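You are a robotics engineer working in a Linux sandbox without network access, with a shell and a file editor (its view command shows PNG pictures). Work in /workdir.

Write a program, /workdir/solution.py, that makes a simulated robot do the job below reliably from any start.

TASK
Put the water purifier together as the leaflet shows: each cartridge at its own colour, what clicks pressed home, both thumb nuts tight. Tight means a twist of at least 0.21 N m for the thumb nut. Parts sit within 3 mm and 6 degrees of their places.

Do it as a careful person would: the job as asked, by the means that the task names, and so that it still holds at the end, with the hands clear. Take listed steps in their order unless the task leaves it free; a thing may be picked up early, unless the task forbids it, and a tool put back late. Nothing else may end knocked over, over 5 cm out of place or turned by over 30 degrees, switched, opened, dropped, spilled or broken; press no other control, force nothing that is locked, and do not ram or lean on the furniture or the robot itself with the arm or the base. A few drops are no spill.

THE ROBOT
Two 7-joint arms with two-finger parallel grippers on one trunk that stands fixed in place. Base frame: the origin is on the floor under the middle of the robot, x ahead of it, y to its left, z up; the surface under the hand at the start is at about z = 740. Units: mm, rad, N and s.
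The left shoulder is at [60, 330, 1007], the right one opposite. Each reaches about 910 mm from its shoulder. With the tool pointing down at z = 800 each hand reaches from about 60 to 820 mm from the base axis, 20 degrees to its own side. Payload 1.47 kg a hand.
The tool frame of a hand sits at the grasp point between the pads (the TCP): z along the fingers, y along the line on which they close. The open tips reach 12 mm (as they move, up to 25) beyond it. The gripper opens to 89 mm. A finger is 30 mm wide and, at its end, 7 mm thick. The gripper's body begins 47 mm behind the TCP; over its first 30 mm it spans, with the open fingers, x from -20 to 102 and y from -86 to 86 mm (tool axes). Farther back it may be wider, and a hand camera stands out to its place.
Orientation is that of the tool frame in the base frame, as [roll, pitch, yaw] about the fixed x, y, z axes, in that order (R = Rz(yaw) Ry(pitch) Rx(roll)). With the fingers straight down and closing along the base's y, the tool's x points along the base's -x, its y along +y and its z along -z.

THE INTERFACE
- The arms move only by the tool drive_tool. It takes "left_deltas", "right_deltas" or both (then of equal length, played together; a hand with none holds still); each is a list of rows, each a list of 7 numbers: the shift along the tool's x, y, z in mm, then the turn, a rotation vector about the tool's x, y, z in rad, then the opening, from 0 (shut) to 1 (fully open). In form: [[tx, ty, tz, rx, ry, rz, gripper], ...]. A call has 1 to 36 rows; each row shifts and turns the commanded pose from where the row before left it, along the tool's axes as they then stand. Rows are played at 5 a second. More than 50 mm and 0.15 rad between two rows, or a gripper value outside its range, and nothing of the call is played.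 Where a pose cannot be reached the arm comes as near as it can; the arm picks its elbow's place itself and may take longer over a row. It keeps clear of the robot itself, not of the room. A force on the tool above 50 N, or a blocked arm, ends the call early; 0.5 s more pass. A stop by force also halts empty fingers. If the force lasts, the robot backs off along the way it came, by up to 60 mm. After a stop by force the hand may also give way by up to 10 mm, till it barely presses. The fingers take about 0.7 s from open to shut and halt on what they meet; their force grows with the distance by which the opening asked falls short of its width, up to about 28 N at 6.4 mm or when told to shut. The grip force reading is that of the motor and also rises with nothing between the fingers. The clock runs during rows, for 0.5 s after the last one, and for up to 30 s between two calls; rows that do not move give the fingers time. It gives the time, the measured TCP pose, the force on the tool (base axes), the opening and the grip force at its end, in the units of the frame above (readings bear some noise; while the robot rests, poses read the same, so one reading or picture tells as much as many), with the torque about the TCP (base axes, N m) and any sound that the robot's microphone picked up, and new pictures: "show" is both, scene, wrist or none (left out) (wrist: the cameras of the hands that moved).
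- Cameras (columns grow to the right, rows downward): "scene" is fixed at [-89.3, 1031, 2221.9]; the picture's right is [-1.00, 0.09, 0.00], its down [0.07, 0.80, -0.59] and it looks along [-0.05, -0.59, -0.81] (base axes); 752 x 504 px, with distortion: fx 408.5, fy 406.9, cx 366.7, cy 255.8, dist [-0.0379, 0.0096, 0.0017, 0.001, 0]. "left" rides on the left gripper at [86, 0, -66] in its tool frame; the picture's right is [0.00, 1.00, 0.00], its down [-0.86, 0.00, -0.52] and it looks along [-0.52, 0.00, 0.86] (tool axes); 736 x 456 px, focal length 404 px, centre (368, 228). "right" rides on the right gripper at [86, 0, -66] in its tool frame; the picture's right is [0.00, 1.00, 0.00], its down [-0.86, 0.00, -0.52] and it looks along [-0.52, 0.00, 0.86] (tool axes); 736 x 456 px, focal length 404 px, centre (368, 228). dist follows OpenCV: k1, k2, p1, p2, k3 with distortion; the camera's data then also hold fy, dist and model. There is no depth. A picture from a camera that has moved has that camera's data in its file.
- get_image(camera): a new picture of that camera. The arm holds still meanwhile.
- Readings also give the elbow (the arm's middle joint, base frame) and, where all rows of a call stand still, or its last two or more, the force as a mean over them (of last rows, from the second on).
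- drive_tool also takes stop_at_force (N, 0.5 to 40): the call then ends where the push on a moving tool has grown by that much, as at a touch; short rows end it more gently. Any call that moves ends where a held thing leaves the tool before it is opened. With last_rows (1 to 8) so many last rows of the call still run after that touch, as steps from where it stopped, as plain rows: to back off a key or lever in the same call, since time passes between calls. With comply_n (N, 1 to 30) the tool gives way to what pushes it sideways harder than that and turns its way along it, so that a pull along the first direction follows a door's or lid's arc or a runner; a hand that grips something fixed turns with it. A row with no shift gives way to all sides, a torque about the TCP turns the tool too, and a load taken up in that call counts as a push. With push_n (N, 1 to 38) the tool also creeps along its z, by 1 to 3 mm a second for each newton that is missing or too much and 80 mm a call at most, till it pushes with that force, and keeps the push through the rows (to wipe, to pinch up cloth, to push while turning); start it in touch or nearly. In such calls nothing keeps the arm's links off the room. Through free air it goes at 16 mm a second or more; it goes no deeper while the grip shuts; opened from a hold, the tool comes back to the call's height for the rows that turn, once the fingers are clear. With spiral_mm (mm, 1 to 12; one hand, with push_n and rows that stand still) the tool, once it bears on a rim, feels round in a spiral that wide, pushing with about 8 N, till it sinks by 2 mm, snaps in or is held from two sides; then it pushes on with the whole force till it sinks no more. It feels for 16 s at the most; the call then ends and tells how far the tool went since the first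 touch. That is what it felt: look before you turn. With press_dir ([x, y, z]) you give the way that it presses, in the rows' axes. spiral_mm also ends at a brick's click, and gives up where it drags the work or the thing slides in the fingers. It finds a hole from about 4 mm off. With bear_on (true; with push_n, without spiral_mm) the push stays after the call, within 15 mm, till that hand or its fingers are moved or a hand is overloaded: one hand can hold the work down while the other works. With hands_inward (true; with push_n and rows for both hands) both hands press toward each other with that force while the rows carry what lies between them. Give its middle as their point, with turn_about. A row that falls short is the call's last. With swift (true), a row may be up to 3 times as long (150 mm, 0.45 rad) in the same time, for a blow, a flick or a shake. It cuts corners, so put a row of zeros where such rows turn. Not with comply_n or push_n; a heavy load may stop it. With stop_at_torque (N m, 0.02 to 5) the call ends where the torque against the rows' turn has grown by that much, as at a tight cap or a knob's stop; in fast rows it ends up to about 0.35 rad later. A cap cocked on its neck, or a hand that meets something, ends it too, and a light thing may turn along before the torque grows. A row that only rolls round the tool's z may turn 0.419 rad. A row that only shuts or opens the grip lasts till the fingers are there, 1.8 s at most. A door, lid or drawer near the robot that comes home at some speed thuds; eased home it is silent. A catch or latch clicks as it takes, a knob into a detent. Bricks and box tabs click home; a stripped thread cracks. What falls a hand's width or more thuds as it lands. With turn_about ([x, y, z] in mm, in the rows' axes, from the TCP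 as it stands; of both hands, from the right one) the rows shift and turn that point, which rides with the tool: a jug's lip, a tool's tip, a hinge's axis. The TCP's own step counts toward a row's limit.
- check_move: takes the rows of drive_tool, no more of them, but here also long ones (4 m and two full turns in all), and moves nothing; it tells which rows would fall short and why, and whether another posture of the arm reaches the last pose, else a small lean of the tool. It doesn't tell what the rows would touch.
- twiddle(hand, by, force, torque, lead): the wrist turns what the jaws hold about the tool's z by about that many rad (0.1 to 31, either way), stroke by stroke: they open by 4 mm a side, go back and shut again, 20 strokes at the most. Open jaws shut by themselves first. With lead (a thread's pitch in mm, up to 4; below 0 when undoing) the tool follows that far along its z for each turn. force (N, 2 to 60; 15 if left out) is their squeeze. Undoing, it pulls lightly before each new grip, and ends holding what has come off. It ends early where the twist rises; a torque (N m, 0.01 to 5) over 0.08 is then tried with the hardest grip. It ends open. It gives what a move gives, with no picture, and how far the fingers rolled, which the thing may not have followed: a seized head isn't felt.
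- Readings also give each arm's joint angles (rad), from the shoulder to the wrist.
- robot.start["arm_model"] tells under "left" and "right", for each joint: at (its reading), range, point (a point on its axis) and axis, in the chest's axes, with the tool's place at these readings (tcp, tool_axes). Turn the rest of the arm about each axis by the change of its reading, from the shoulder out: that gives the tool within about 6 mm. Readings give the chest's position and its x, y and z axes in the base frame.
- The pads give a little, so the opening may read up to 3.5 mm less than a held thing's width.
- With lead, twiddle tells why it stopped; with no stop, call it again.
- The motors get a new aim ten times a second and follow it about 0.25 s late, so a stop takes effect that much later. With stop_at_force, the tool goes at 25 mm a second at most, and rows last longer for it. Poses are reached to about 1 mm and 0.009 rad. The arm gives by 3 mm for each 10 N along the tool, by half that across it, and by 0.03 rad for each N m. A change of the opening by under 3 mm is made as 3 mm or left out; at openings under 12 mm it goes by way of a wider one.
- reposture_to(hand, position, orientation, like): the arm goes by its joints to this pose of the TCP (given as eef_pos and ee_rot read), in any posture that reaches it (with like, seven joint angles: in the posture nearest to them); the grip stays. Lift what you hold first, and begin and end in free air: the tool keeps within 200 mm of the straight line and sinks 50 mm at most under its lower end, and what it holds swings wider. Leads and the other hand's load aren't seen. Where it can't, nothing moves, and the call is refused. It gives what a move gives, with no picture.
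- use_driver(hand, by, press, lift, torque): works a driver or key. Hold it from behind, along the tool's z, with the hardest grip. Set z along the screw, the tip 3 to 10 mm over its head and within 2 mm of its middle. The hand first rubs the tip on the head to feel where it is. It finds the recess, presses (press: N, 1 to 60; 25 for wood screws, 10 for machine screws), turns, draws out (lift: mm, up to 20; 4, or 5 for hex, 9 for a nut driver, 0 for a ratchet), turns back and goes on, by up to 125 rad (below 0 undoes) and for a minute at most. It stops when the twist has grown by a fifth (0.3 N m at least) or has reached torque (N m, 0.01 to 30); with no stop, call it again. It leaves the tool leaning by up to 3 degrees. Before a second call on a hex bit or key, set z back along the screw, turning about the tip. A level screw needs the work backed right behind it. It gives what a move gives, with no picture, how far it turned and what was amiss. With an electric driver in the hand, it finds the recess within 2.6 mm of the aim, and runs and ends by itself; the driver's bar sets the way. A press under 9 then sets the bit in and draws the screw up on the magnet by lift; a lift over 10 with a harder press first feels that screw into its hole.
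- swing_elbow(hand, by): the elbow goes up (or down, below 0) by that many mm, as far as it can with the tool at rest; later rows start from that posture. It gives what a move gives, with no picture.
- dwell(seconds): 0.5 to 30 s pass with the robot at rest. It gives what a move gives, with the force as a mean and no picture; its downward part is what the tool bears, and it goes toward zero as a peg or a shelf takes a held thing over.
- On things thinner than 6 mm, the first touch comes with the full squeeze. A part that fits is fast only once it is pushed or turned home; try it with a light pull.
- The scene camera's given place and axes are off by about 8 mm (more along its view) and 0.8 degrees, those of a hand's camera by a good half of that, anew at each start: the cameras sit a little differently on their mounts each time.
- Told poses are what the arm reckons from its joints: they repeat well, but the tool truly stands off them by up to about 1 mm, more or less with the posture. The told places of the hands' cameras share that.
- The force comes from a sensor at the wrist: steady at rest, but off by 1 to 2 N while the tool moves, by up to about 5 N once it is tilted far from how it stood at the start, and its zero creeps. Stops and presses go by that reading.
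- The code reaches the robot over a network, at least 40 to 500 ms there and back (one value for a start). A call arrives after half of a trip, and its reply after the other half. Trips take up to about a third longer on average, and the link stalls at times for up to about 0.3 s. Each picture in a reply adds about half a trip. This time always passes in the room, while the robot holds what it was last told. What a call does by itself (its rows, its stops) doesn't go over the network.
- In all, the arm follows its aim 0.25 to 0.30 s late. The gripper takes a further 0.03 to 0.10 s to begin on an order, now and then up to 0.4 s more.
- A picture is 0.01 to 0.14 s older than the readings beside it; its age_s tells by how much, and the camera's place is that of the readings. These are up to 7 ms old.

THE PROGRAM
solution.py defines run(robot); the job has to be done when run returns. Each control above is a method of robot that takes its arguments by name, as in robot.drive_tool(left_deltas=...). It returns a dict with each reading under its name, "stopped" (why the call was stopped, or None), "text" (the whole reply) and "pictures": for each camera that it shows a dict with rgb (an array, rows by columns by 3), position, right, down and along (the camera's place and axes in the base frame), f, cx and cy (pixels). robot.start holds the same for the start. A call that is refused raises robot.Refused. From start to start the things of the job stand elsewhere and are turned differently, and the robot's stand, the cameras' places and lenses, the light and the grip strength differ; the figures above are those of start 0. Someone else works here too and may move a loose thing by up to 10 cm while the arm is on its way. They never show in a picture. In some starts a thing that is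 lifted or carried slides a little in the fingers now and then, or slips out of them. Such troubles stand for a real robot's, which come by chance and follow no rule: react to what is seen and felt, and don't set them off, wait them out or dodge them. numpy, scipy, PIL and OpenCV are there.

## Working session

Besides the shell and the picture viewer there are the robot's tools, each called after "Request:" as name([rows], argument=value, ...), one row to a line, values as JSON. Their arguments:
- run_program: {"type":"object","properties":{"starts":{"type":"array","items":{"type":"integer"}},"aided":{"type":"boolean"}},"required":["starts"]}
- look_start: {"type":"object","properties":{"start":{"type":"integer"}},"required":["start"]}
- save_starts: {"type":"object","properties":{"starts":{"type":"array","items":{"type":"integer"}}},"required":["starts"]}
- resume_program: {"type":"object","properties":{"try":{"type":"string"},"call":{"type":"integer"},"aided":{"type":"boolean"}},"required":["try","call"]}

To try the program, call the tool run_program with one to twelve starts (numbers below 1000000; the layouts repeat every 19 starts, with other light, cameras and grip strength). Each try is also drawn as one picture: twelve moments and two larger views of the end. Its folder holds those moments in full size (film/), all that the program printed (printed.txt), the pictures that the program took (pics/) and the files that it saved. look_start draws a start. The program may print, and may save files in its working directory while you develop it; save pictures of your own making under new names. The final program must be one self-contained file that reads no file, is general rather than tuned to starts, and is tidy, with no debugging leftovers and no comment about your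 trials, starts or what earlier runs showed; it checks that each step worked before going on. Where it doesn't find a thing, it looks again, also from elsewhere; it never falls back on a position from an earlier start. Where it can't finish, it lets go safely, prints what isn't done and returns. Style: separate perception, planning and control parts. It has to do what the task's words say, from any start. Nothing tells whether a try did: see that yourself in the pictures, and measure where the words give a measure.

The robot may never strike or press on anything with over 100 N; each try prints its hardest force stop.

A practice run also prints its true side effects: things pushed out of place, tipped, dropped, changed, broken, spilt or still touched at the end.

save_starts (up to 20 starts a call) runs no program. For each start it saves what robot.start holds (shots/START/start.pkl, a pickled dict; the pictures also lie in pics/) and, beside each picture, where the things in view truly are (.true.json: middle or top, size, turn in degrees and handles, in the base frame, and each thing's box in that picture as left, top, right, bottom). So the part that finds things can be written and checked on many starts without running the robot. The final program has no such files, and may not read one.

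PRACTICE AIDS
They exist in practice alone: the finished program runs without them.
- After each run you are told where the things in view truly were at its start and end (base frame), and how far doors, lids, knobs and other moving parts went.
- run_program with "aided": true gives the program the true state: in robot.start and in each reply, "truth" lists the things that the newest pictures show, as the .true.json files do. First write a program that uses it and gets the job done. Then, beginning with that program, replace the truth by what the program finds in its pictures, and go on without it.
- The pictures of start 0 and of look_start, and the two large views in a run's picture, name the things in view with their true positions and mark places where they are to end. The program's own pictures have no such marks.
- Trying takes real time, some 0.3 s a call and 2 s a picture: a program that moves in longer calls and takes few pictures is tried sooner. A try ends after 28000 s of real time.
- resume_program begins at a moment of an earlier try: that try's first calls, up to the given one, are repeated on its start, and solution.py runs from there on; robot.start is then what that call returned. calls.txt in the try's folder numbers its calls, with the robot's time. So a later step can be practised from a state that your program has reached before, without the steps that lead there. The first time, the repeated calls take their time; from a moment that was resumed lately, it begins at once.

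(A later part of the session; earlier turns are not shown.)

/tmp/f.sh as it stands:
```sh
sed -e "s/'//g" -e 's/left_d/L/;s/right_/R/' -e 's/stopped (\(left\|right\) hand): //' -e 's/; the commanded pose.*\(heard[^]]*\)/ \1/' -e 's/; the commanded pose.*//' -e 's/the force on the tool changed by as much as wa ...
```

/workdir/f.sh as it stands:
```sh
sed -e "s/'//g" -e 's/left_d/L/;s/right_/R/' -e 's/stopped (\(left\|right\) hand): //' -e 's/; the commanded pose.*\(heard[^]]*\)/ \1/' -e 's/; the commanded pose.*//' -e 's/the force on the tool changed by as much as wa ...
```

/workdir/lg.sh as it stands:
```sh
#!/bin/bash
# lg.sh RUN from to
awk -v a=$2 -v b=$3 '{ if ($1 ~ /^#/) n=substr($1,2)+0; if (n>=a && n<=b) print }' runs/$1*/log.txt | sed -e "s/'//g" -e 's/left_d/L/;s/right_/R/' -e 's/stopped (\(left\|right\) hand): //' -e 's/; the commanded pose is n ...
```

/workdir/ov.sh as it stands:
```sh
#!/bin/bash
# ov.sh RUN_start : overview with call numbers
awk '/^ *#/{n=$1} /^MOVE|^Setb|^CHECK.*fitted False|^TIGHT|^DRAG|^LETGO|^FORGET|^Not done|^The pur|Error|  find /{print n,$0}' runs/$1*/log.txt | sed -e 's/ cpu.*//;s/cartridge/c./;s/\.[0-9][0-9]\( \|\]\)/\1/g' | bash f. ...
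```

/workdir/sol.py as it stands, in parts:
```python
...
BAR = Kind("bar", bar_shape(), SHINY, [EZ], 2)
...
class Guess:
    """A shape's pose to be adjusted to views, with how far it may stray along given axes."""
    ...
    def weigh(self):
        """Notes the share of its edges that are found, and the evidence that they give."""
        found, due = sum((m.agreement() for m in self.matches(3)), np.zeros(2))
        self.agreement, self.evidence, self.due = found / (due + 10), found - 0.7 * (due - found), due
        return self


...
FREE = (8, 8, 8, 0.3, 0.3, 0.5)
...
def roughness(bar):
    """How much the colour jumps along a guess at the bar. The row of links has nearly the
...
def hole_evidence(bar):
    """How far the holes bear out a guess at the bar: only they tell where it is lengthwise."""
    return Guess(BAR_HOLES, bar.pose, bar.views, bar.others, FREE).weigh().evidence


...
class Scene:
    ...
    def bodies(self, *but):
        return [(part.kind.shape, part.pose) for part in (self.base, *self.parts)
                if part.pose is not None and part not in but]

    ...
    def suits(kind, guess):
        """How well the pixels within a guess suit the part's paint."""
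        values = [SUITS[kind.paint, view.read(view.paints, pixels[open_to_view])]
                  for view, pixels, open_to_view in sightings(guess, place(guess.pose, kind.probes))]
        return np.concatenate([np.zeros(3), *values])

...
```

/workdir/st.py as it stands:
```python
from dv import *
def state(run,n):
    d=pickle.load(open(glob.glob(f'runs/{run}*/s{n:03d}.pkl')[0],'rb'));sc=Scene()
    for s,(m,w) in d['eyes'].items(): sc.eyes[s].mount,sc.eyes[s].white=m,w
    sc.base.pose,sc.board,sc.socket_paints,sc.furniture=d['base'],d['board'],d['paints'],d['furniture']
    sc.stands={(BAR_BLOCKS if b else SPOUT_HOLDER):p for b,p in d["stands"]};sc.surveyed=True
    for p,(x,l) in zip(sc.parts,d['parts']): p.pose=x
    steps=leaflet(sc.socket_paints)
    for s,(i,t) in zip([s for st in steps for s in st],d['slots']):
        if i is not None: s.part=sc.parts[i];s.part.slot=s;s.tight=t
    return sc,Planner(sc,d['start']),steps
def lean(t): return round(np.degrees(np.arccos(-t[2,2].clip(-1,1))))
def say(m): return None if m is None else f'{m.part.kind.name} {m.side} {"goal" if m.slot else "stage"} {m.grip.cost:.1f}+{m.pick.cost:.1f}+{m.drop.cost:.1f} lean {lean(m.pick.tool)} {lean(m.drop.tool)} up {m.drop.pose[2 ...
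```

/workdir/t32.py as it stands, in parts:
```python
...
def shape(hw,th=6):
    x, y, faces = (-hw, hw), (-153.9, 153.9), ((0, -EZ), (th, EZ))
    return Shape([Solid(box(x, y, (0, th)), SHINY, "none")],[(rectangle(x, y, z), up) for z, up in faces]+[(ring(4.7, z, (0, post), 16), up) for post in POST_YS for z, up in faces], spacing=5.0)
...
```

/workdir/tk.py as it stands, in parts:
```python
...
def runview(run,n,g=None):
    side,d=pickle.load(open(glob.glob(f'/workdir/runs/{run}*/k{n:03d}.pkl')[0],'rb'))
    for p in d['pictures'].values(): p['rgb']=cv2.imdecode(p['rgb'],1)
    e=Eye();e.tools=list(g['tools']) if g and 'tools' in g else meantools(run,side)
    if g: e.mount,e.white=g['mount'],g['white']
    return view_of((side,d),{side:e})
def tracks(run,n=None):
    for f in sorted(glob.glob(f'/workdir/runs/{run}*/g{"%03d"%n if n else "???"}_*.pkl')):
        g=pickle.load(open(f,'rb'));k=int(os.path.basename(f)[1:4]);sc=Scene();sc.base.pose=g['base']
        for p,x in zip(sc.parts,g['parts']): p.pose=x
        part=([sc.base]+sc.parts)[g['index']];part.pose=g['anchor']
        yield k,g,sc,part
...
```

```bash
cd /workdir && for s in 43 53; do echo == $s; ./ov.sh 036_start$s 130 | awk '/MOVE bar/{p=1} p' | head -60; done
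```

```text
== 43
#297 MOVE bar right goal cost 6+0.4+0.2 lean 20 13 from [794 -81 752] to [645.5 -84 872]
#304 Setback: the fingers did not close on the bar
#311 find bar True [805 -81 752] up [ 0. -0. 1.] agree 1.00
#311 MOVE bar right goal cost 7.2+15+0.1 lean 24 12 from [805 -81 752] to [645.5 -84 872]
#317 Setback: the fingers did not close on the bar
#324 find bar True [807 -81 752] up [0. 0. 1.] agree 1.00
#324 DRAG bar right cost 10.7 lean 25 from [807 -81 752] by [ 0. -60. 0.]
#337 find bar True [ 805 -141 752] up [0. 0. 1.] agree 1.00
#337 MOVE bar right goal cost 7.2+15.7+0.2 lean 26 16 from [ 805 -141 752] to [645.5 -84 872]
#343 Setback: the fingers did not close on the bar
#350 find bar True [ 811.2 -142 752] up [0. 0. 1.] agree 1.00
#350 DRAG bar right cost 15.3 lean 25 from [ 811.2 -142 752] by [-22 -55 0. ]
#365 find bar True [ 788 -196 752] up [0. 0. 1.] agree 0.99
#365 MOVE bar right goal cost 8+0.1+0.1 lean 17 8 from [ 788 -196 752] to [645.5 -84 872]
#371 Setback: the fingers did not close on the bar
#379 find bar True [ 789 -196 752] up [0. 0. 1.] agree 1.00
#379 MOVE bar right goal cost 8+0.1+0.1 lean 17 8 from [ 789 -196 752] to [645.5 -84 872]
#385 Setback: the fingers did not close on the bar
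#393 find bar True [ 792 -196 752] up [0. 0. 1.] agree 1.00
#393 MOVE bar right goal cost 8+1.3+1.2 lean 36 33 from [ 792 -196 752] to [645.5 -84 872]
#400 Setback: the fingers did not close on the bar
#407 find bar True [ 799 -196 752] up [0. 0. 1.] agree 1.00
#407 DRAG bar right cost 6.8 lean 25 from [ 799 -196 752] by [ 0. -60. 0.]
#422 find bar True [ 798 -257.5 752] up [ 0. -0. 1.] agree 1.00
#422 MOVE bar right goal cost 12.2+1.7+0.1 lean 24 12 from [ 798 -257.5 752] to [645.5 -84 872]
#428 Setback: the fingers did not close on the bar
#436 find bar True [ 801 -257 752] up [ 0. -0. 1.] agree 1.00
#436 MOVE bar right goal cost 7.2+9.7+0.1 lean 24 12 from [ 801 -257 752] to [645.5 -84 872]
#442 Setback: the fingers did not close on the bar
#449 find bar True [ 807.8 -257 752] up [0. 0. 1.] agree 1.00
#449 DRAG bar right cost 9.3 lean 25 from [ 807.8 -257 752] by [-55 -22 0. ]
#464 find bar True [ 790 -264 752] up [ 0. -0. 1.] agree 0.99
#464 MOVE bar right goal cost 6+0.1+0.1 lean 17 8 from [ 790 -264 752] to [645.5 -84 872]
#470 Setback: the fingers did not close on the bar
#478 find bar True [ 794 -264 752] up [ 0. -0. 1.] agree 1.00
#478 MOVE bar right goal cost 6+1.7+1.2 lean 36 33 from [ 794 -264 752] to [645.5 -84 872]
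#484 Setback: the fingers did not close on the bar
#491 find bar True [ 804 -263 752] up [0. 0. 1.] agree 1.00
#491 MOVE bar right goal cost 9.2+14.2+1.3 lean 39 34 from [ 804 -263 752] to [645.5 -84 872]
#498 Setback: the fingers did not close on the bar
#505 find bar True [ 809 -263 752] up [ 0. -0. 1.] agree 1.00
#505 DRAG bar right cost 12.6 lean 25 from [ 809 -263 752] by [-55 -22 0. ]
#520 find bar True [ 792 -269 752] up [ 0. -0. 1.] agree 0.99
#520 MOVE bar right goal cost 6+1.4+1.2 lean 36 33 from [ 792 -269 752] to [645.5 -84 872]
#526 Setback: the fingers did not close on the bar
#533 find bar True [ 798 -269 752] up [0. 0. 1.] agree 1.00
#533 MOVE bar right goal cost 13+1.6+0.2 lean 20 13 from [ 798 -269 752] to [645.5 -84 872]
#539 Setback: the fingers did not close on the bar
#546 find bar True [ 800 -269 752] up [ 0. -0. 1.] agree 1.00
#546 MOVE bar right goal cost 7.2+9.6+1.3 lean 39 34 from [ 800 -269 752] to [645.5 -84 872]
#553 Setback: the fingers did not close on the bar
#560 find bar True [ 809 -270 752] up [0. 0. 1.] agree 1.00
#560 DRAG bar right cost 11.5 lean 25 from [ 809 -270 752] by [-22 -55 0. ]
#575 find bar True [ 786 -326 752] up [ 0. -0. 1.] agree 0.99
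#575 MOVE bar right goal cost 6.7+1.1+0.1 lean 14 11 from [ 786 -326 752] to [645.5 -84 872]
#581 Setback: the fingers did not close on the bar
#589 find bar True [ 793 -326 752.2 ] up [ 0. -0. 1.] agree 1.00
#589 MOVE bar right goal cost 8+0.1+0.1 lean 17 8 from [ 793 -326 752.2 ] to [645.5 -84 872]
#595 Setback: the fingers did not close on the bar
#603 find bar True [ 796 -326 752.5 ] up [ 0. -0. 1.] agree 1.00
== 53
#409 MOVE bar left goal cost 1.7+2.2+0.4 lean 22 21 from [804 114 764] to [695 114 872]
#420 LETGO bar 0 [793. 111.8 879.4]
#423 Setback: test: let go
#429 find bar True [838 111 752] up [-0. 0. 1.] agree 0.99
#429 MOVE bar left goal cost 7.2+0.6+0.2 lean 26 16 from [838 111 752] to [695 114 872]
#435 Setback: the fingers did not close on the bar
#443 find bar True [843 111 752] up [-0. 0. 1.] agree 1.00
#443 MOVE bar left goal cost 7.2+1+3.2 lean 26 16 from [843 111 752] to [695 114 872]
#449 Setback: the fingers did not close on the bar
#457 find bar True [847 111 753] up [-0. 0. 1.] agree 0.99
#457 MOVE bar left goal cost 7.2+4.4+0.2 lean 26 16 from [847 111 753] to [695 114 872]
#463 Setback: the fingers did not close on the bar
#470 find bar True [852 111 752] up [-0. 0. 1.] agree 1.00
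#470 DRAG bar left cost 13.4 lean 25 from [852 111 752] by [ 0. 60. 0.]
#484 find bar True [852 170 752] up [-0. 0. 1.] agree 0.98
#484 MOVE bar left goal cost 7.2+0.9+0.2 lean 26 16 from [852 170 752] to [695 114 872]
#490 Setback: the fingers did not close on the bar
#497 find bar True [857 170 752] up [-0. 0. 1.] agree 0.99
#497 MOVE bar left goal cost 7.2+5.5+0.2 lean 26 15 from [857 170 752] to [695 114 872]
#504 Setback: the fingers did not close on the bar
#512 find bar True [863 170 753] up [-0. 0. 1.] agree 0.99
#512 MOVE bar left goal cost 7.2+18.1+0.2 lean 26 16 from [863 170 753] to [695 114 872]
#518 Setback: the fingers did not close on the bar
#525 find bar True [869 170 752] up [-0. 0. 1.] agree 0.97
#525 DRAG bar left cost 16.3 lean 25 from [869 170 752] by [-22 55 0. ]
#539 find bar True [850 222 753] up [-0. 0. 1.] agree 0.99
#539 MOVE bar left goal cost 7.2+0.3+0.1 lean 24 12 from [850 222 753] to [695 114 872]
#545 Setback: the fingers did not close on the bar
#553 find bar True [853 221 752] up [-0. 0. 1.] agree 0.98
#553 MOVE bar left goal cost 7.2+0.6+0.2 lean 26 15 from [853 221 752] to [695 114 872]
#560 Setback: the fingers did not close on the bar
#567 find bar True [860 220 752] up [-0. 0. 1.] agree 0.98
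#567 MOVE bar left goal cost 9.7+6.1+0.1 lean 24 12 from [860 220 752] to [695 114 872]
#573 Setback: the fingers did not close on the bar
#581 find bar True [863 220 752] up [-0. 0. 1.] agree 0.97
#581 DRAG bar left cost 13.5 lean 25 from [863 220 752] by [ 0. 60. 0.]
#595 find bar True [861 281 752] up [-0. 0. 1.] agree 0.98
#595 MOVE bar left goal cost 7.2+10.9+0.2 lean 26 15 from [861 281 752] to [695 114 872]
#601 Setback: the fingers did not close on the bar
#609 find bar True [868 281 753. ] up [-0. 0. 1.] agree 0.97
#609 DRAG bar left cost 10.8 lean 25 from [868 281 753. ] by [-22 55 0. ]
#625 find bar True [854 327 752] up [-0. 0. 1.] agree 0.98
#625 MOVE bar left goal cost 7.2+0.2+0.1 lean 24 12 from [854 327 752] to [695 114 872]
#630 Setback: the fingers did not close on the bar
#638 find bar True [859 327 752] up [-0. 0. 1.] agree 0.98
#638 MOVE bar left goal cost 9.7+0.9+0.5 lean 31 23 from [859 327 752] to [695 114 872]
#645 Setback: the fingers did not close on the bar
#652 find bar True [863 327.1 752] up [-0. 0. 1.] agree 0.98
#652 MOVE bar left goal cost 12.2+0.8+0.2 lean 26 15 from [863 327.1 752] to [695 114 872]
#658 Setback: the fingers did not close on the bar
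#665 find bar True [867 326 752] up [-0. 0. 1.] agree 0.97
#665 DRAG bar left cost 12.7 lean 25 from [867 326 752] by [-42 42 0. ]
#678 find bar True [862 331 752] up [ 0. -0. 1.] agree 0.97
#678 MOVE bar left goal cost 9.7+1.8+0.5 lean 31 23 from [862 331 752] to [695 114 872]
#685 Setback: the fingers did not close on the bar
#693 find bar True [866 331 752] up [ 0. -0. 1.] agree 0.98
#693 MOVE bar left goal cost 12.2+1.1+0.2 lean 26 15 from [866 331 752] to [695 114 872]
#699 Setback: the fingers did not close on the bar
#706 find bar True [871 330 752] up [ 0. -0. 1.] agree 0.96
#706 MOVE bar left goal cost 12.2+4.9+0.2 lean 26 15 from [871 330 752] to [695 114 872]
```

```bash
cd /workdir && ./lg.sh 036_start43 365 372 400 | grep -v route | bash f.sh 190; ./lg.sh 036_start43 464 471 400 | grep -v route | bash f.sh 190; ./ov.sh 036_start43 130 | tail -22; ./ov.sh 036_start43 130 | grep -n -i "bar" | head -8
```

```text
 #365 t736.8 drive {R: 1x[0,0,0,0,0,0,1],show: wrist} -> [683.4,-195.9,933.8] F [-0.3,0.1,0.2] Tz 0 w 88.9
 find bar True [ 788.18 -196.73 752.06] up [0. 0. 1.] agree 0.99 cpu 0.3
MOVE bar right goal cost 8+0.1+0.1 lean 17 8 from [ 788.18 -196.73 752.06] to [645.5 -84.84 872.04]
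 #366 t739 drive {R: 1x[0,0,0,0,0,0,0.44]} -> [683.3,-195.9,933.9] F [-0.2,0.1,0.1] Tz -0.01 w 38.8
 #367 t742.3 repos {positi: [759.84,-196.76,909.02],like: [0.2,0.69,-0,1.33,-0.08,0.84,-1.32]} -> [760.1,-196.9,909] F [-0.1,0.2,0.2] Tz -0.02 w 38.8 q [0.2,0.68,0,1.33,-0.08,0.83,-1.32]
 #368 t746 drive {R: 4x[-0,-3.66,19.45,0,0,0,0.44],stop_a: 10} -> [768.5,-196.7,829.9] F [-0.1,0.2,0.3] Tz -0.01 w 38.8
 #369 t746.8 drive {R: 1x[0,0,0,0,0,0,0.44],show: wrist} -> [768.5,-196.6,830.3] F [-0.1,0,0.6] Tz 0 w 38.8
 track bar agree 0.97 due 1009 shift [0.74 0.03 0.26] turn [-0.2 -0.47 -0.16] at [ 788.92 -196.7 752.32]
 #370 t750.1 drive {R: 13x[0.03,0.01,3.84,-0,-0,0,0.44],stop_a: 6} -> [783.1,-197.1,783.2] F [-0.5,0.3,0] Tz -0.01 w 38.8
 #371 t751.3 drive {R: 1x[0,0,0,0,0,0,0]} -> [783.1,-197.1,783.4] F [-0.4,-0.1,0.1] Tz 0 w 0
Setback: the fingers did not close on the bar
 #372 t752.3 drive {R: 1x[0,0,0,0,0,0,0.11]} -> [783.1,-197.1,783.4] F [-0.3,0.2,0.2] Tz -0.01 w 10.1
 #464 t926.8 drive {R: 1x[0,0,0,0,0,0,1],show: wrist} -> [751.5,-328.9,956.4] F [-0.3,0.1,0.3] Tz 0 w 88.9
 find bar True [ 790.42 -264.36 752.46] up [ 0. -0. 1.] agree 0.99 cpu 0.8
MOVE bar right goal cost 6+0.1+0.1 lean 17 8 from [ 790.42 -264.36 752.46] to [645.5 -84.84 872.04]
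 #465 t930.4 drive {R: 1x[0,0,0,0,0,0,0.38]} -> [751.6,-328.9,956.4] F [-0.2,0.1,0.2] Tz -0.01 w 33.6
 #466 t932.3 repos {positi: [763.52,-264.9,853.73],like: [0.1,0.72,-0,1.43,-0.03,0.69,1.67]} -> [764,-264.4,853.5] F [-0.5,0.1,0] Tz -0.01 w 33.6 q [0.1,0.73,-0,1.43,-0.04,0.69,1.67]
 #467 t933.9 drive {R: 2x[0,-0,12.5,0,0,0,0.38],stop_a: 10} -> [771.5,-265,830.5] F [-0.3,0.2,0.4] Tz -0.03 w 33.6
 #468 t934.7 drive {R: 1x[0,0,0,0,0,0,0.38],show: wrist} -> [771,-264.9,830] F [-0.6,0,0.3] Tz -0.02 w 33.6
 track bar agree 0.98 due 987 shift [-0.17 -0.91 0.16] turn [ 0.34 -0.48 0.01] at [ 790.25 -265.27 752.62]
 #469 t938 drive {R: 13x[0.1,0.06,3.83,0,-0,0,0.38],stop_a: 6} -> [785.2,-265.9,781.9] F [-0.6,0.1,0.3] Tz -0.02 w 33.6
 #470 t939.2 drive {R: 1x[0,0,0,0,0,0,0]} -> [785,-265.9,782.2] F [-0.6,-0.1,0] Tz 0 w 0
Setback: the fingers did not close on the bar
 #471 t940.2 drive {R: 1x[0,0,0,0,0,0,0.11]} -> [785,-265.9,782.2] F [-0.8,0,0.2] Tz -0.01 w 10.1
#575 MOVE bar right goal cost 6.7+1.1+0.1 lean 14 11 from [ 786 -326 752] to [645.5 -84 872]
#581 Setback: the fingers did not close on the bar
#589 find bar True [ 793 -326 752.2 ] up [ 0. -0. 1.] agree 1.00
#589 MOVE bar right goal cost 8+0.1+0.1 lean 17 8 from [ 793 -326 752.2 ] to [645.5 -84 872]
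#595 Setback: the fingers did not close on the bar
#603 find bar True [ 796 -326 752.5 ] up [ 0. -0. 1.] agree 1.00
#603 MOVE bar right goal cost 6+1.4+0.5 lean 26 22 from [ 796 -326 752.5 ] to [645.5 -84 872]
#609 Setback: the fingers did not close on the bar
#616 find bar True [ 808 -327 752] up [0. 0. 1.] agree 1.00
#616 DRAG bar right cost 2.6 lean 25 from [ 808 -327 752] by [-42 -42 0. ]
#629 find bar True [ 764 -368 752] up [0. 0. 1.] agree 1.00
#629 MOVE bar right goal cost 3+0.9+0 lean 0 0 from [ 764 -368 752] to [645.5 -84 872]
#638 Setback: the held thing left the tool
#645 find bar True [ 716 -200 759] up [0. 0 1. ] agree 0.96
#645 MOVE bar right goal cost 3+1.9+1.1 lean 32 32 from [ 716 -200 759] to [645.5 -84 872]
#665 Setback: the bar is not in the hand as it should be
#671 find bar True [644.7 -84 874] up [ 0. -0. 1.] agree 0.98
#671 MOVE bar left goal cost 0+0.3+0.4 lean 20 20 from [644.7 -84 874] to [645 -85 872. ]
#689 MOVE thumb nut left goal cost 0+0+0.1 lean 0 0 from [524 300 756] to [645.9 53 877]
#700 LETGO thumb nut 0 [638.2 124.8 947.3]
#703 Setback: test: let go
#705 Not done: fit the thumb nut,fit the thumb nut,fit the knob,fit the grid,fit the spout,tighten the thumb nut,tighten the thumb
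6:#26 find bar True [755 -85 764] up [0. 0. 1.] agree 1.00
38:#238 find bar True [765 -83 758] up [ 0 -0 0] agree 0.92
45:#261 find bar True [794 -81 752] up [0. 0. 1.] agree 0.94
49:#297 MOVE bar right goal cost 6+0.4+0.2 lean 20 13 from [794 -81 752] to [645.5 -84 872]
50:#304 Setback: the fingers did not close on the bar
51:#311 find bar True [805 -81 752] up [ 0. -0. 1.] agree 1.00
52:#311 MOVE bar right goal cost 7.2+15+0.1 lean 24 12 from [805 -81 752] to [645.5 -84 872]
53:#317 Setback: the fingers did not close on the bar
```

```bash
cd /workdir && ./lg.sh 036_start43 629 689 400 | grep -v route | bash f.sh 170; grep -h "^MOVE bar" runs/03[01]*/log.txt runs/02[5-9]*/log.txt | cut -c1-60 | sed 's/from.*//' | awk '{print $6,$8,$9}' | sed 's/+.* \([0-9]* [0-9]*\)/ \1/' | sort | uniq -c
```

```text
 #629 t1233.5 drive {R: 1x[0,0,0,0,0,0,1],show: wrist} -> [662.1,-369.1,933] F [-0.8,0.3,-0.2] Tz -0.05 w 88.9
 find bar True [ 764.84 -368.66 752.37] up [0. 0. 1.] agree 1.00 cpu 0.2
MOVE bar right goal cost 3+0.9+0 lean 0 0 from [ 764.84 -368.66 752.37] to [645.5 -84.84 872.04]
 #630 t1237 drive {R: 1x[0,0,0,0,0,0,0.5]} -> [662,-369.4,933] F [-0.9,0.4,-0.1] Tz -0.05 w 44.1
 #631 t1239.8 repos {positi: [764.79,-368.68,825.97],like: [-0.05,1.05,0,0.84,0,1.25,-1.6]} -> [764.8,-368.4,826.4] F [-0.8,0.1,0.1] Tz -0.01 w 44.1 q [-0.05,1.05,0,0.84,
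 #632 t1240.6 drive {R: 1x[0,0,0,0,0,0,0.5],show: wrist} -> [764.8,-368.4,826.2] F [-0.6,0.1,0.1] Tz -0.02 w 44.1
 track bar agree 0.99 due 996 shift [ 1.04 -0.78 -0.3 ] turn [ 0.01 -0.07 -0.12] at [ 765.88 -369.44 752.07]
 #633 t1244 drive {R: 13x[-0.06,0.07,3.87,-0,0,0,0.5],stop_a: 6} -> [766.6,-369.7,775.5] F [-0.5,-0.2,0.3] Tz -0.02 w 44.1
 #634 t1245.2 drive {R: 1x[0,0,0,0,0,0,0]} -> [766.6,-369.8,775.6] F [-0.5,0,0.2] Tz -0.03 w 25.9
 #635 t1246.8 drive {R: 5x[0,0.01,-5,0,0,0,0],stop_a: 7} -> [766.1,-369.7,799.9] F [-0.4,-0.1,-1.2] Tz -0.02 w 25.9
 #636 t1247.5 drive {R: 1x[0,0,0,0,0,0,0],show: wrist} -> [766.3,-369.7,800.3] F [-0.4,0,-1.1] Tz -0.02 w 25.9
 track bar agree 0.99 due 675 shift [0.01 0.47 0.33] turn [ 0.05 -0.11 -0.12] at [ 767.47 -369.61 776.58]
 #637 t1248.6 drive {R: 1x[-1.02,0.65,-24.76,0,-0,0,0]} -> [765.6,-371.2,822] F [-0.8,-0.1,-2.2] Tz -0.02 w 25.9
 #638 t1249.8 repos {positi: [719.85,-196.66,920.11],like: [0.2,0.8,0,1.01,-0,1.33,-1.36]} -> [729.9,-211.7,913.9] F [-0.8,0,1] Tz -0.02 w 0 q [0.16,0.82,0.04,1,-0.04,1.3
Setback: the held thing left the tool
 #639 t1250.8 drive {R: 1x[0,0,0,0,0,0,0.11]} -> [729.8,-212.8,913.2] F [-0.6,-0.1,0.2] Tz -0.01 w 10.1
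 #640 t1252.2 drive {R: 1x[0,0,0,0,0,0,1]} -> [729.8,-212.8,913.1] F [-0.7,0,0.2] Tz -0.01 w 88.9
 #641 t1253.3 drive {R: 1x[-1.04,-0.16,-24.25,-0,-0,0,1]} -> [729.7,-214.2,937.5] F [-0.6,-0.4,0.4] Tz -0.02 w 88.9
 #642 t1256.1 repos {positi: [691.27,-211.53,959],like: [0.21,0.28,-0.01,1.93,-0.25,0.41,0.4]} -> [691.2,-212,959] F [-0.7,0.3,-0.3] Tz -0.04 w 88.9 q [0.22,0.28,-0.02,1.
 #643 t1256.9 drive {R: 1x[0,0,0,0,0,0,1],show: wrist} -> [691.4,-211.8,958.8] F [-0.7,0.2,-0.2] Tz -0.03 w 88.9
 #644 t1259.3 repos {positi: [730.65,-259.95,956.99],like: [0.14,0.84,-0,0.84,-0.11,1.48,1.72]} -> [730.8,-260.2,957.4] F [-0.7,0.3,-0.1] Tz 0 w 88.9 q [0.15,0.84,-0.03,0
 #645 t1260.1 drive {R: 1x[0,0,0,0,0,0,1],show: wrist} -> [730.8,-260,957.3] F [-0.3,-0.1,0] Tz -0.01 w 88.9
 find bar True [ 716.05 -200.52 759.46] up [0. 0.01 1. ] agree 0.96 cpu 2
MOVE bar right goal cost 3+1.9+1.1 lean 32 32 from [ 716.05 -200.52 759.46] to [645.5 -84.84 872.04]
 #646 t1264.5 drive {R: 1x[0,0,0,0,0,0,0.38]} -> [730.7,-260,957.3] F [-0.4,0,0] Tz -0.01 w 34.3
 #647 t1266.2 repos {positi: [720.57,-242.91,850.76],like: [-0.05,0.89,-0,1.13,0.59,1.28,1.2]} -> [720.8,-242.1,851.1] F [-0.6,0.2,0] Tz -0.08 w 34.3 q [-0.05,0.89,0,1.12
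 #648 t1267.8 drive {R: 2x[0,-0,12.5,0,0,0,0.38],stop_a: 10} -> [718.6,-228.9,829.4] F [-0.8,-0.1,0.2] Tz -0.09 w 34.3
 #649 t1268.6 drive {R: 1x[0,0,0,0,0,0,0.38],show: wrist} -> [718.8,-229.4,829.8] F [-0.7,0.2,0.2] Tz -0.09 w 34.3
 track base agree 0.95 due 1894 shift [ 0.08 -0.43 -0.04] turn [-0.01 -0.05 0.05] at [609.02 -85.25 823.85]
 track bar agree 0.92 due 747 shift [-0.37 -1.05 -0.9 ] turn [ 1.12 0.11 -0.08] at [ 715.68 -201.57 758.56]
 #650 t1269.5 drive {R: 1x[2.71,0.52,4.98,0,-0.02,0,0.38]} -> [718.5,-228.8,824.8] F [-0.6,0,-0.2] Tz -0.07 w 34.3
 #651 t1272.5 drive {R: 12x[0,0,3.75,-0,0,0,0.38],stop_a: 6} -> [716.6,-204,786.1] F [-0.4,0.3,0.2] Tz -0.06 w 34.3
 #652 t1273.5 drive {R: 1x[0,0,0,0,0,0,0]} -> [716.5,-204.1,786] F [-1,0,0.2] Tz -0.08 w 26.2
 #653 t1275.1 drive {R: 5x[-2.77,-0,-4.16,0,0,0,0],stop_a: 7} -> [715.9,-204.3,811.7] F [-0.6,0.2,-1.3] Tz -0.07 w 26.2
 #654 t1275.9 drive {R: 1x[0,0,0,0,0,0,0],show: wrist} -> [715.9,-204.1,811.6] F [-0.8,0,-1.1] Tz -0.09 w 26.2
 track bar agree 0.94 due 866 shift [-0.01 0.6 0.14] turn [-0.38 -0.21 -0.01] at [ 715.87 -201.47 784.11]
 #655 t1278.3 drive {R: 4x[-16.72,0.08,-24.78,0,-0,0,0]} -> [715.7,-202.4,931.2] F [-0.4,0.2,-1.4] Tz -0.05 w 26.2
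 #656 t1280.4 repos {positi: [645.99,-86.65,966.17],like: [0.23,0.46,-0,1.53,0.61,1.09,1.53]} -> [645.7,-86.6,965] F [-0.7,0.1,-1.2] Tz -0.07 w 26.2 q [0.2,0.46,0.04,1.53
 #657 t1282.7 drive {R: 2x[6.58,0.05,10.63,0,0,0,0],stop_a: 10} -> [646,-86.5,941.2] F [-0.6,0.5,-1.1] Tz -0.07 w 26.2
 #658 t1283.5 drive {R: 1x[0,0,0,0,0,0,0],show: wrist} -> [646.1,-86.5,941.3] F [-0.6,0.5,-1] Tz -0.07 w 26.2
 track bar agree 0.94 due 870 shift [-0.56 0.04 0.27] turn [ 0.16 0.03 -0.14] at [645.97 -83.83 913.96]
 track base agree 0.96 due 229 shift [-0.08 -0.25 0. ] turn [-0. 0. -0.04] at [608.94 -85.5 823.86]
 #659 t1284.5 drive {R: 1x[3.24,-0.05,2.78,-0,-0,0,0]} -> [646,-88.3,937.5] F [-0.8,0.2,-0.8] Tz -0.08 w 26.2
 #660 t1285.2 drive {R: 1x[0,0,0,0,0,0,0],show: wrist} -> [646,-88.2,937.3] F [-0.7,0.3,-1] Tz -0.07 w 26.2
 track bar agree 0.95 due 847 shift [-0.48 -0.02 0.37] turn [-0.1 0.07 0.07] at [645.93 -85.21 909.83]
 track base agree 0.96 due 241 shift [ 0.21 -0.36 -0.04] turn [-0.01 -0. -0.01] at [609.15 -85.86 823.82]
 #661 t1286.4 drive {R: 2x[2,-0.06,2.28,0,-0,-0,0]} -> [646.2,-89.2,931] F [-0.6,0.2,-1.3] Tz -0.08 w 26.2
 #662 t1289.3 drive {R: 16x[1.04,0.01,1.67,0,-0,0,0],stop_a: 5,comply: 3} -> [645.6,-88.2,911.7] F [-0.9,0.1,-1.3] Tz -0.05 w 26.2 q ["stopped in row 12: FORCE
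 #663 t1291 drive {R: 12x[1,0,1.62,0,0,0,0],stop_a: 6,comply: 3} -> [645.7,-89,906.5] F [-0.3,-0.4,0] Tz -0.04 w 0 q ["stopped in row 6: FORCE
 #664 t1293.4 drive {R: 9x[-2.03,-0.07,-3.26,0,-0,0,0],stop_a: 10} -> [646.2,-88,940] F [-0.7,0.1,0] Tz -0.09 w 0
 #665 t1294.2 drive {R: 1x[0,0,0,0,0,0,0],show: wrist} -> [646.2,-88,940] F [-0.5,0,0] Tz -0.08 w 0
Setback: the bar is not in the hand as it should be
 #666 t1295.3 drive {R: 1x[0,0,0,0,0,0,0.11]} -> [646.3,-88.5,939.8] F [-0.8,0.4,0] Tz -0.1 w 10.1
 #667 t1296.7 drive {R: 1x[0,0,0,0,0,0,1]} -> [646.3,-88.5,939.7] F [-0.8,0.4,0] Tz -0.09 w 88.9
 #668 t1298.8 repos {positi: [606.3,-85.01,959],like: [0.47,0.16,-0.01,2.05,-0.51,0.49,0.86]} -> [606.9,-85.2,959.6] F [-0.9,0,0] Tz -0.04 w 88.9 q [0.5,0.16,-0.04,2.05,-
 #669 t1299.6 drive {R: 1x[0,0,0,0,0,0,1],show: wrist} -> [607,-85,959.5] F [-0.9,0.5,-0.1] Tz -0.05 w 88.9
 #670 t1301.8 repos {positi: [645.67,-133.43,956.99],like: [0.36,0.56,-0,1.29,-0.1,1.33,1.96]} -> [646.4,-133.4,957.5] F [-0.6,0.4,0.2] Tz 0.01 w 88.9 q [0.38,0.56,-0.03,
 #671 t1302.6 drive {R: 1x[0,0,0,0,0,0,1],show: wrist} -> [646.2,-133.4,957.3] F [-0.7,0.2,0.1] Tz 0 w 88.9
 find bar True [644.7 -84.59 874.78] up [ 0. -0. 1.] agree 0.98 cpu 0.1
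MOVE bar left goal cost 0+0.3+0.4 lean 20 20 from [644.7 -84.59 874.78] to [645.68 -85.87 872. ]
 #672 t1306.5 drive {L: 1x[0,0,0,0,0,0,0.5]} -> [280,449.5,1079.8] F [0.5,0.1,0.3] Tz 0 w 44.1
 #673 t1310.1 repos {positi: [280,-450,1080],like: [-0.5,-0.78,0,2.36,-0,1.56,-0.5]} -> [280,-450.5,1080.6] F [-0.3,0.4,0] Tz -0.01 w 88.9 q [-0.49,-0.78,-0.01,2.36,-0.01
 #674 t1313.8 repos {positi: [644.68,-67.97,940.82],like: [0.51,0.75,0,1.11,0.34,1.13,1.96]} -> [644.6,-68.5,940.8] F [0.6,0.2,1.1] Tz -0.05 w 44.1 q [0.49,0.75,0.03,1.11
 #675 t1314.5 drive {L: 1x[0,0,0,0,0,0,0.5],show: wrist} -> [644.6,-68,941.1] F [0.6,0.2,1.1] Tz -0.06 w 44.1
 track bar agree 0.99 due 805 shift [-0.21 -0.18 -0.72] turn [-0.38 0.17 -0.19] at [644.49 -84.78 874.05]
 #676 t1317.9 drive {L: 13x[0.04,0,3.9,0,-0,0,0.5],stop_a: 6} -> [644.6,-85.8,893] F [0.4,0.3,1] Tz -0.04 w 44.1
 #677 t1318.9 drive {L: 1x[0,0,0,0,0,0,0]} -> [644.6,-85.8,893] F [0.5,0.4,1] Tz -0.06 w 25.9
 #678 t1322.1 drive {L: 13x[-0.68,-0.01,-1.8,0,0,0,0],stop_a: 7} -> [644.3,-85.9,918.4] F [0.2,0.2,-0.1] Tz -0.04 w 25.9
 #679 t1322.9 drive {L: 1x[0,0,0,0,0,0,0],show: wrist} -> [644.3,-85.9,918.2] F [0.1,0.3,-0.2] Tz -0.03 w 25.9
 track bar agree 0.99 due 868 shift [-0.13 0.37 -0.94] turn [-0.1 0.56 0.04] at [644.38 -85.04 900.31]
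 #680 t1324 drive {L: 1x[-9.83,-0.64,-22.58,0,-0,-0,0]} -> [644,-86.6,942.8] F [0,0.2,-0.3] Tz -0.04 w 25.9
 #681 t1324.8 repos {positi: [645.35,-87.09,956.52],like: [0.52,0.8,0.01,0.98,0.33,1.19,2]} -> [644.7,-87.3,955.3] F [0.4,0.1,-0.6] Tz -0.04 w 25.9 q [0.51,0.8,0.03,0.99,
 #682 t1326.6 drive {L: 2x[4.4,0.03,11.7,0,0,0,0],stop_a: 10} -> [645.4,-87,931.4] F [-0.1,0,-0.4] Tz 0 w 25.9
 #683 t1327.4 drive {L: 1x[0,0,0,0,0,0,0],show: wrist} -> [645.6,-86.6,931.4] F [-0.1,-0.1,-0.5] Tz -0.01 w 25.9
 track bar agree 0.96 due 869 shift [ 0.03 -0.01 -0.08] turn [-0.06 0.02 0. ] at [645.8 -85.47 913.83]
 track base agree 0.94 due 1266 shift [-0.17 -0.08 0.12] turn [-0.02 0.03 0. ] at [608.98 -85.94 823.94]
 #684 t1328.6 drive {L: 2x[1.7,-0.04,4.68,0,-0,-0,0]} -> [644.9,-87.7,921.5] F [0.3,0.1,-0.5] Tz -0.04 w 25.9
 #685 t1332.4 drive {L: 16x[0.69,0.01,1.84,0,0,0,0],stop_a: 5,comply: 3} -> [645,-86.8,892.8] F [0,0.2,3.3] Tz -0.07 w 25.9
 #686 t1333.7 drive {L: 7x[0.68,0.01,1.81,0,0,0,0],stop_a: 6,comply: 3} -> [645.3,-87,892.8] F [-0.2,0.7,2.4] Tz -0.01 w 25.9 q ["stopped in row 4: FORCE
 #687 t1334.7 drive {L: 1x[0,0,0,0,0,0,0.4]} -> [645.3,-87,892.7] F [0,0.3,0.8] Tz -0.02 w 35.3
 #688 t1336.1 drive {L: 4x[0,0,-12.5,0,0,0,0.4]} -> [646.1,-69.3,938.8] F [0.3,-0.1,0.6] Tz -0.03 w 35.3
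 #689 t1336.9 drive {L: 1x[0,0,0,0,0,0,0.4],show: wrist} -> [646,-69.7,939.1] F [0.4,0,0.8] Tz -0.04 w 35.3
 track base agree 0.97 due 1953 shift [ 0.04 -0.09 -0.05] turn [-0. 0.06 -0.05] at [609.03 -86.03 823.89]
 track bar agree 0.97 due 805 shift [ 0. -0.05 -0.94] turn [-0.52 0.17 0.06] at [645.63 -86.11 874.07]
CHECK bar clicked False fitted True
MOVE thumb nut left goal cost 0+0+0.1 lean 0 0 from [524.79 300.54 756.88] to [645.9 53.94 877.39]
      1 0.0 0 0
      3 0.0 1 0
      1 0.0 19 20
      5 0.0 20 20
      1 0.0 20 45
      1 0.0 27 20
      2 0.0 29 32
      1 0.0 32 32
      1 0.0 34 32
      1 0.0 41 32
      2 0.0 45 45
      1 0.0 5 0
     10 1.7 14 11
      1 1.7 15 21
      4 1.7 22 20
      3 1.7 22 21
      1 1.7 30 32
      1 3.0 0 0
      1 3.0 10 10
      1 3.0 11 10
      1 3.0 15 33
      1 3.0 35 33
      6 3.0 36 33
      1 3.0 60 58
      1 3.0 60 59
      1 4.2 20 34
      1 7.2 36 34
      1 7.2 37 34
```

```bash
cd /workdir && ./lg.sh 036_start57 277 282 400 | grep -v route | bash f.sh 170; Z=.66 python tk.py 036_start57 277 281; python - <<'EOF'
import cv2,numpy as np
a=cv2.imread('/workdir/v/a.png');cv2.imwrite('/workdir/v/b.png',a)
EOF
Z=.66 python tk.py 036_start43 633 637 645 649 653 665; python - <<'EOF'
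import cv2,numpy as np
a=cv2.imread('/workdir/v/a.png');b=cv2.imread('/workdir/v/b.png');b=np.pad(b,((0,0),(0,a.shape[1]-b.shape[1]),(0,0)));cv2.imwrite('/workdir/v/a.png',np.vstack([b,a]))
EOF
```

```text
 #277 t645.3 drive {R: 1x[0,0,0,0,0,0,1],show: wrist} -> [714.5,-130,957] F [0.3,-0.5,0.3] Tz 0 w 88.9
 find bar True [711.78 -81.22 752.39] up [-0. -0. 1.] agree 0.98 cpu 0.5
DRAG bar right cost 12.2 lean 0 from [711.78 -81.22 752.39] by [ 22.96 -55.43 0. ]
 #278 t648.6 drive {R: 1x[0,0,0,0,0,0,0]} -> [714.5,-130,957] F [0.3,-0.5,0.3] Tz 0 w 0
 #279 t651.8 repos {positi: [711.78,-81.22,854.62],like: [0.36,0.97,0,0.9,-0,1.27,-0.16]} -> [712.2,-81,854.6] F [0.3,-0.8,0.6] Tz 0 w 0 q [0.36,0.97,0.01,0.9,-0,1.27,-0.
 #280 t653.4 drive {R: 2x[0,0,12.5,0,0,0,0],stop_a: 10} -> [712.2,-80.7,829.5] F [0,-0.5,0.2] Tz 0 w 0
 #281 t654.2 drive {R: 1x[0,0,0,0,0,0,0],show: wrist} -> [712.3,-80.7,829.7] F [0.1,-0.4,0.2] Tz 0 w 0
 track base agree 0.94 due 1611 shift [-0.22 -0.05 0.24] turn [-0.07 0.02 0.01] at [609.5 -85.31 823.44]
 track bar agree 0.99 due 1535 shift [ 0.29 -0.47 -0.05] turn [ 0.2 1.16 -0.1 ] at [712.08 -81.69 752.34]
 find bar False cpu 6.4
 #282 t662.6 drive {R: 1x[0.67,0.08,-25.35,0,0,0,0]} -> [712.5,-81.5,854.1] F [0.1,-0.4,0.2] Tz 0 w 0Traceback (most recent call last):
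  File "/workdir/tk.py", line 31, in <module>
    v=v or runview(run,n)
           ~~~~~~~^^^^^^^
  File "/workdir/tk.py", line 14, in runview
    side,d=pickle.load(open(glob.glob(f'/workdir/runs/{run}*/k{n:03d}.pkl')[0],'rb'))
                            ~~~~~~~~~~~~~~~~~~~~~~~~~~~~~~~~~~~~~~~~~~~~~~~^^^
IndexError: list index out of range
```

```bash
cd /workdir && export OMP_NUM_THREADS=1; cat > t48.py <<'EOF'
from tk import *
for run,n in (('036_start57',281),('036_start57',291)):
  for k,g,sc,part in tracks(run,n):
    if part.kind is BAR:
        v=runview(run,n,g);G=Guess(BAR.shape,g['pose'],[v],sc.bodies(part),FREE).weigh()
        print(G.agreement,roughness(G),hole_evidence(G),sc.suits(BAR,G).mean())
EOF
python t48.py; Z=1 python tk.py 036_start57 277 281; for r in $(grep -l "^MOVE bar.*cost 3.0+.*lean 3[56] 33" runs/03[01]*/log.txt runs/02[5-9]*/log.txt); do echo $r; grep -A14 "^MOVE bar" $r | grep "track bar\|Setb" | head -3; done
```

```text
0.9935285597687268 0.12113341201806357 205.52798109697616 0.7755102040816326
0.9934833738725543 0.12232180771282225 192.05138431258555 0.7755102040816326
runs/029_start42/log.txt
     track bar agree 0.99 due 855 shift [-0.1   0.05 -0.43] turn [0.57 1.37 0.3 ] at [804.66 -36.03 762.93]
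Setback: a finger met something on its way to the bar
     track bar agree 0.97 due 748 shift [-0.07 -0.13  0.38] turn [-0.38 -0.43 -0.13] at [804.59 -36.16 763.31]
```

View /workdir/v/a.png

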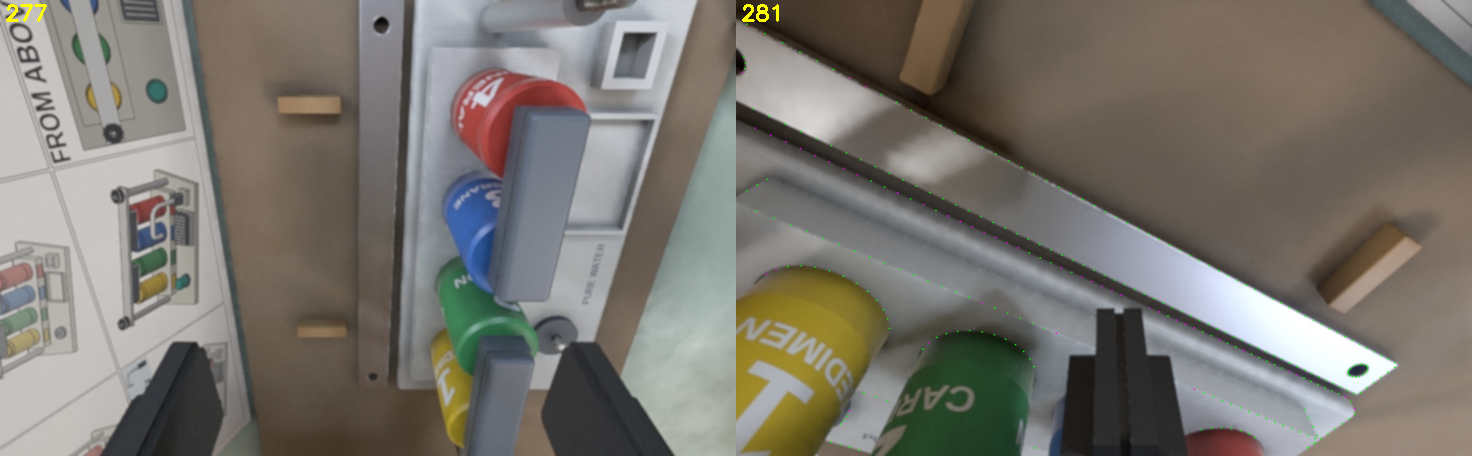

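```bash
cd /workdir && export OMP_NUM_THREADS=1; cat t44.py; echo ----; cat t45.py; ls runs | tr '\n' ' ' | tail -c 900
```

```text
from tk import *
R={'bar':[],'spout':[]}
for run in sys.argv[1:]:
    seen=set()
    d=pickle.load(open(sorted(glob.glob(f'runs/{run}*/s[0-9]*.pkl'))[0],'rb'))
    for k,g,sc,part in tracks(run):
        if k in seen or part.kind is BASE: continue
        seen.add(k);part.pose=g['pose'];v=None
        sc.board=d['board'];sc.furniture=d['furniture'];sc.stands={(BAR_BLOCKS if b else SPOUT_HOLDER):p for b,p in d["stands"]}
        for p in sc.parts:
            if p.kind.paint==SHINY and p.pose is not None and p is not part and not(p.kind is BAR and sc.on_studs(p.pose)):
                v=v or runview(run,k,g);gs=Guess(p.kind.shape,p.pose,[v],sc.bodies(p),FREE).weigh()
                if gs.due>300:
                    f=sc.refine(p.kind,p.pose,[v],sc.bodies(p)) if v.project(place(p.pose,p.kind.probes))[1].mean()>.3 else gs
                    R[p.kind.name].append((round(float(max(f.agreement,gs.agreement)),2),round(float(gs.due)),round(float(moved(p.kind,p.pose,f.pose))),run[-2:],k))
for n,r in R.items(): print(n,len(r),sorted(r)[:7],sorted(x[2] for x in r)[-5:])
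----
from tk import *
from st import state
np.set_printoptions(precision=2,suppress=True)
run='035_start53'
for ns in ((195,199),(262,264),(275,277)):
    sc,pl,steps=state(run,259);V=[]
    for n in ns:
        side=pickle.load(open(glob.glob(f'/workdir/runs/{run}*/k{int(n):03d}.pkl')[0],'rb'))[0]
        V.append(runview(run,int(n),dict(mount=sc.eyes[side].mount,white=sc.eyes[side].white)))
    p=sc.parts[5];g=Guess(BAR.shape,p.pose,V,sc.bodies(p),FREE).weigh();f=sc.refine(BAR,p.pose,V,g.others)
    print(ns,g.agreement,g.due,f.agreement,f.centre,moved(BAR,p.pose,f.pose),sc.find(p,V,p.centre),p.pose is not None and (p.centre,p.pose[2,:3],p.agreement))
 006_start9 007_start9 008_start6 008_start9 009_start6 011_start6 012_start6 013_start6 014_start6 015_start6 016_start6 017_start6 018_start6 019_start19 019_start20 019_start21 019_start22 019_start23 019_start24 019_start25 019_start26 019_start27 019_start28 019_start29 019_start30 020_start19 020_start24 020_start27 020_start31 020_start32 020_start33 020_start34 020_start35 020_start36 020_start37 021_start25 022_start25 023_start25 024_start25 025_start25 026_start25 027_start25 028_start25 029_start38 029_start39 029_start40 029_start41 029_start42 029_start45 030_start43 030_start44 030_start46 030_start47 030_start48 030_start49 030_start50 031_start51 031_start52 031_start53 031_start54 031_start55 031_start56 031_start57 031_start58 032_start52 033_start52 034_start52 034_start55 035_start43 035_start47 035_start53 035_start57 036_start43 036_start47 036_start53 036_start57 
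```

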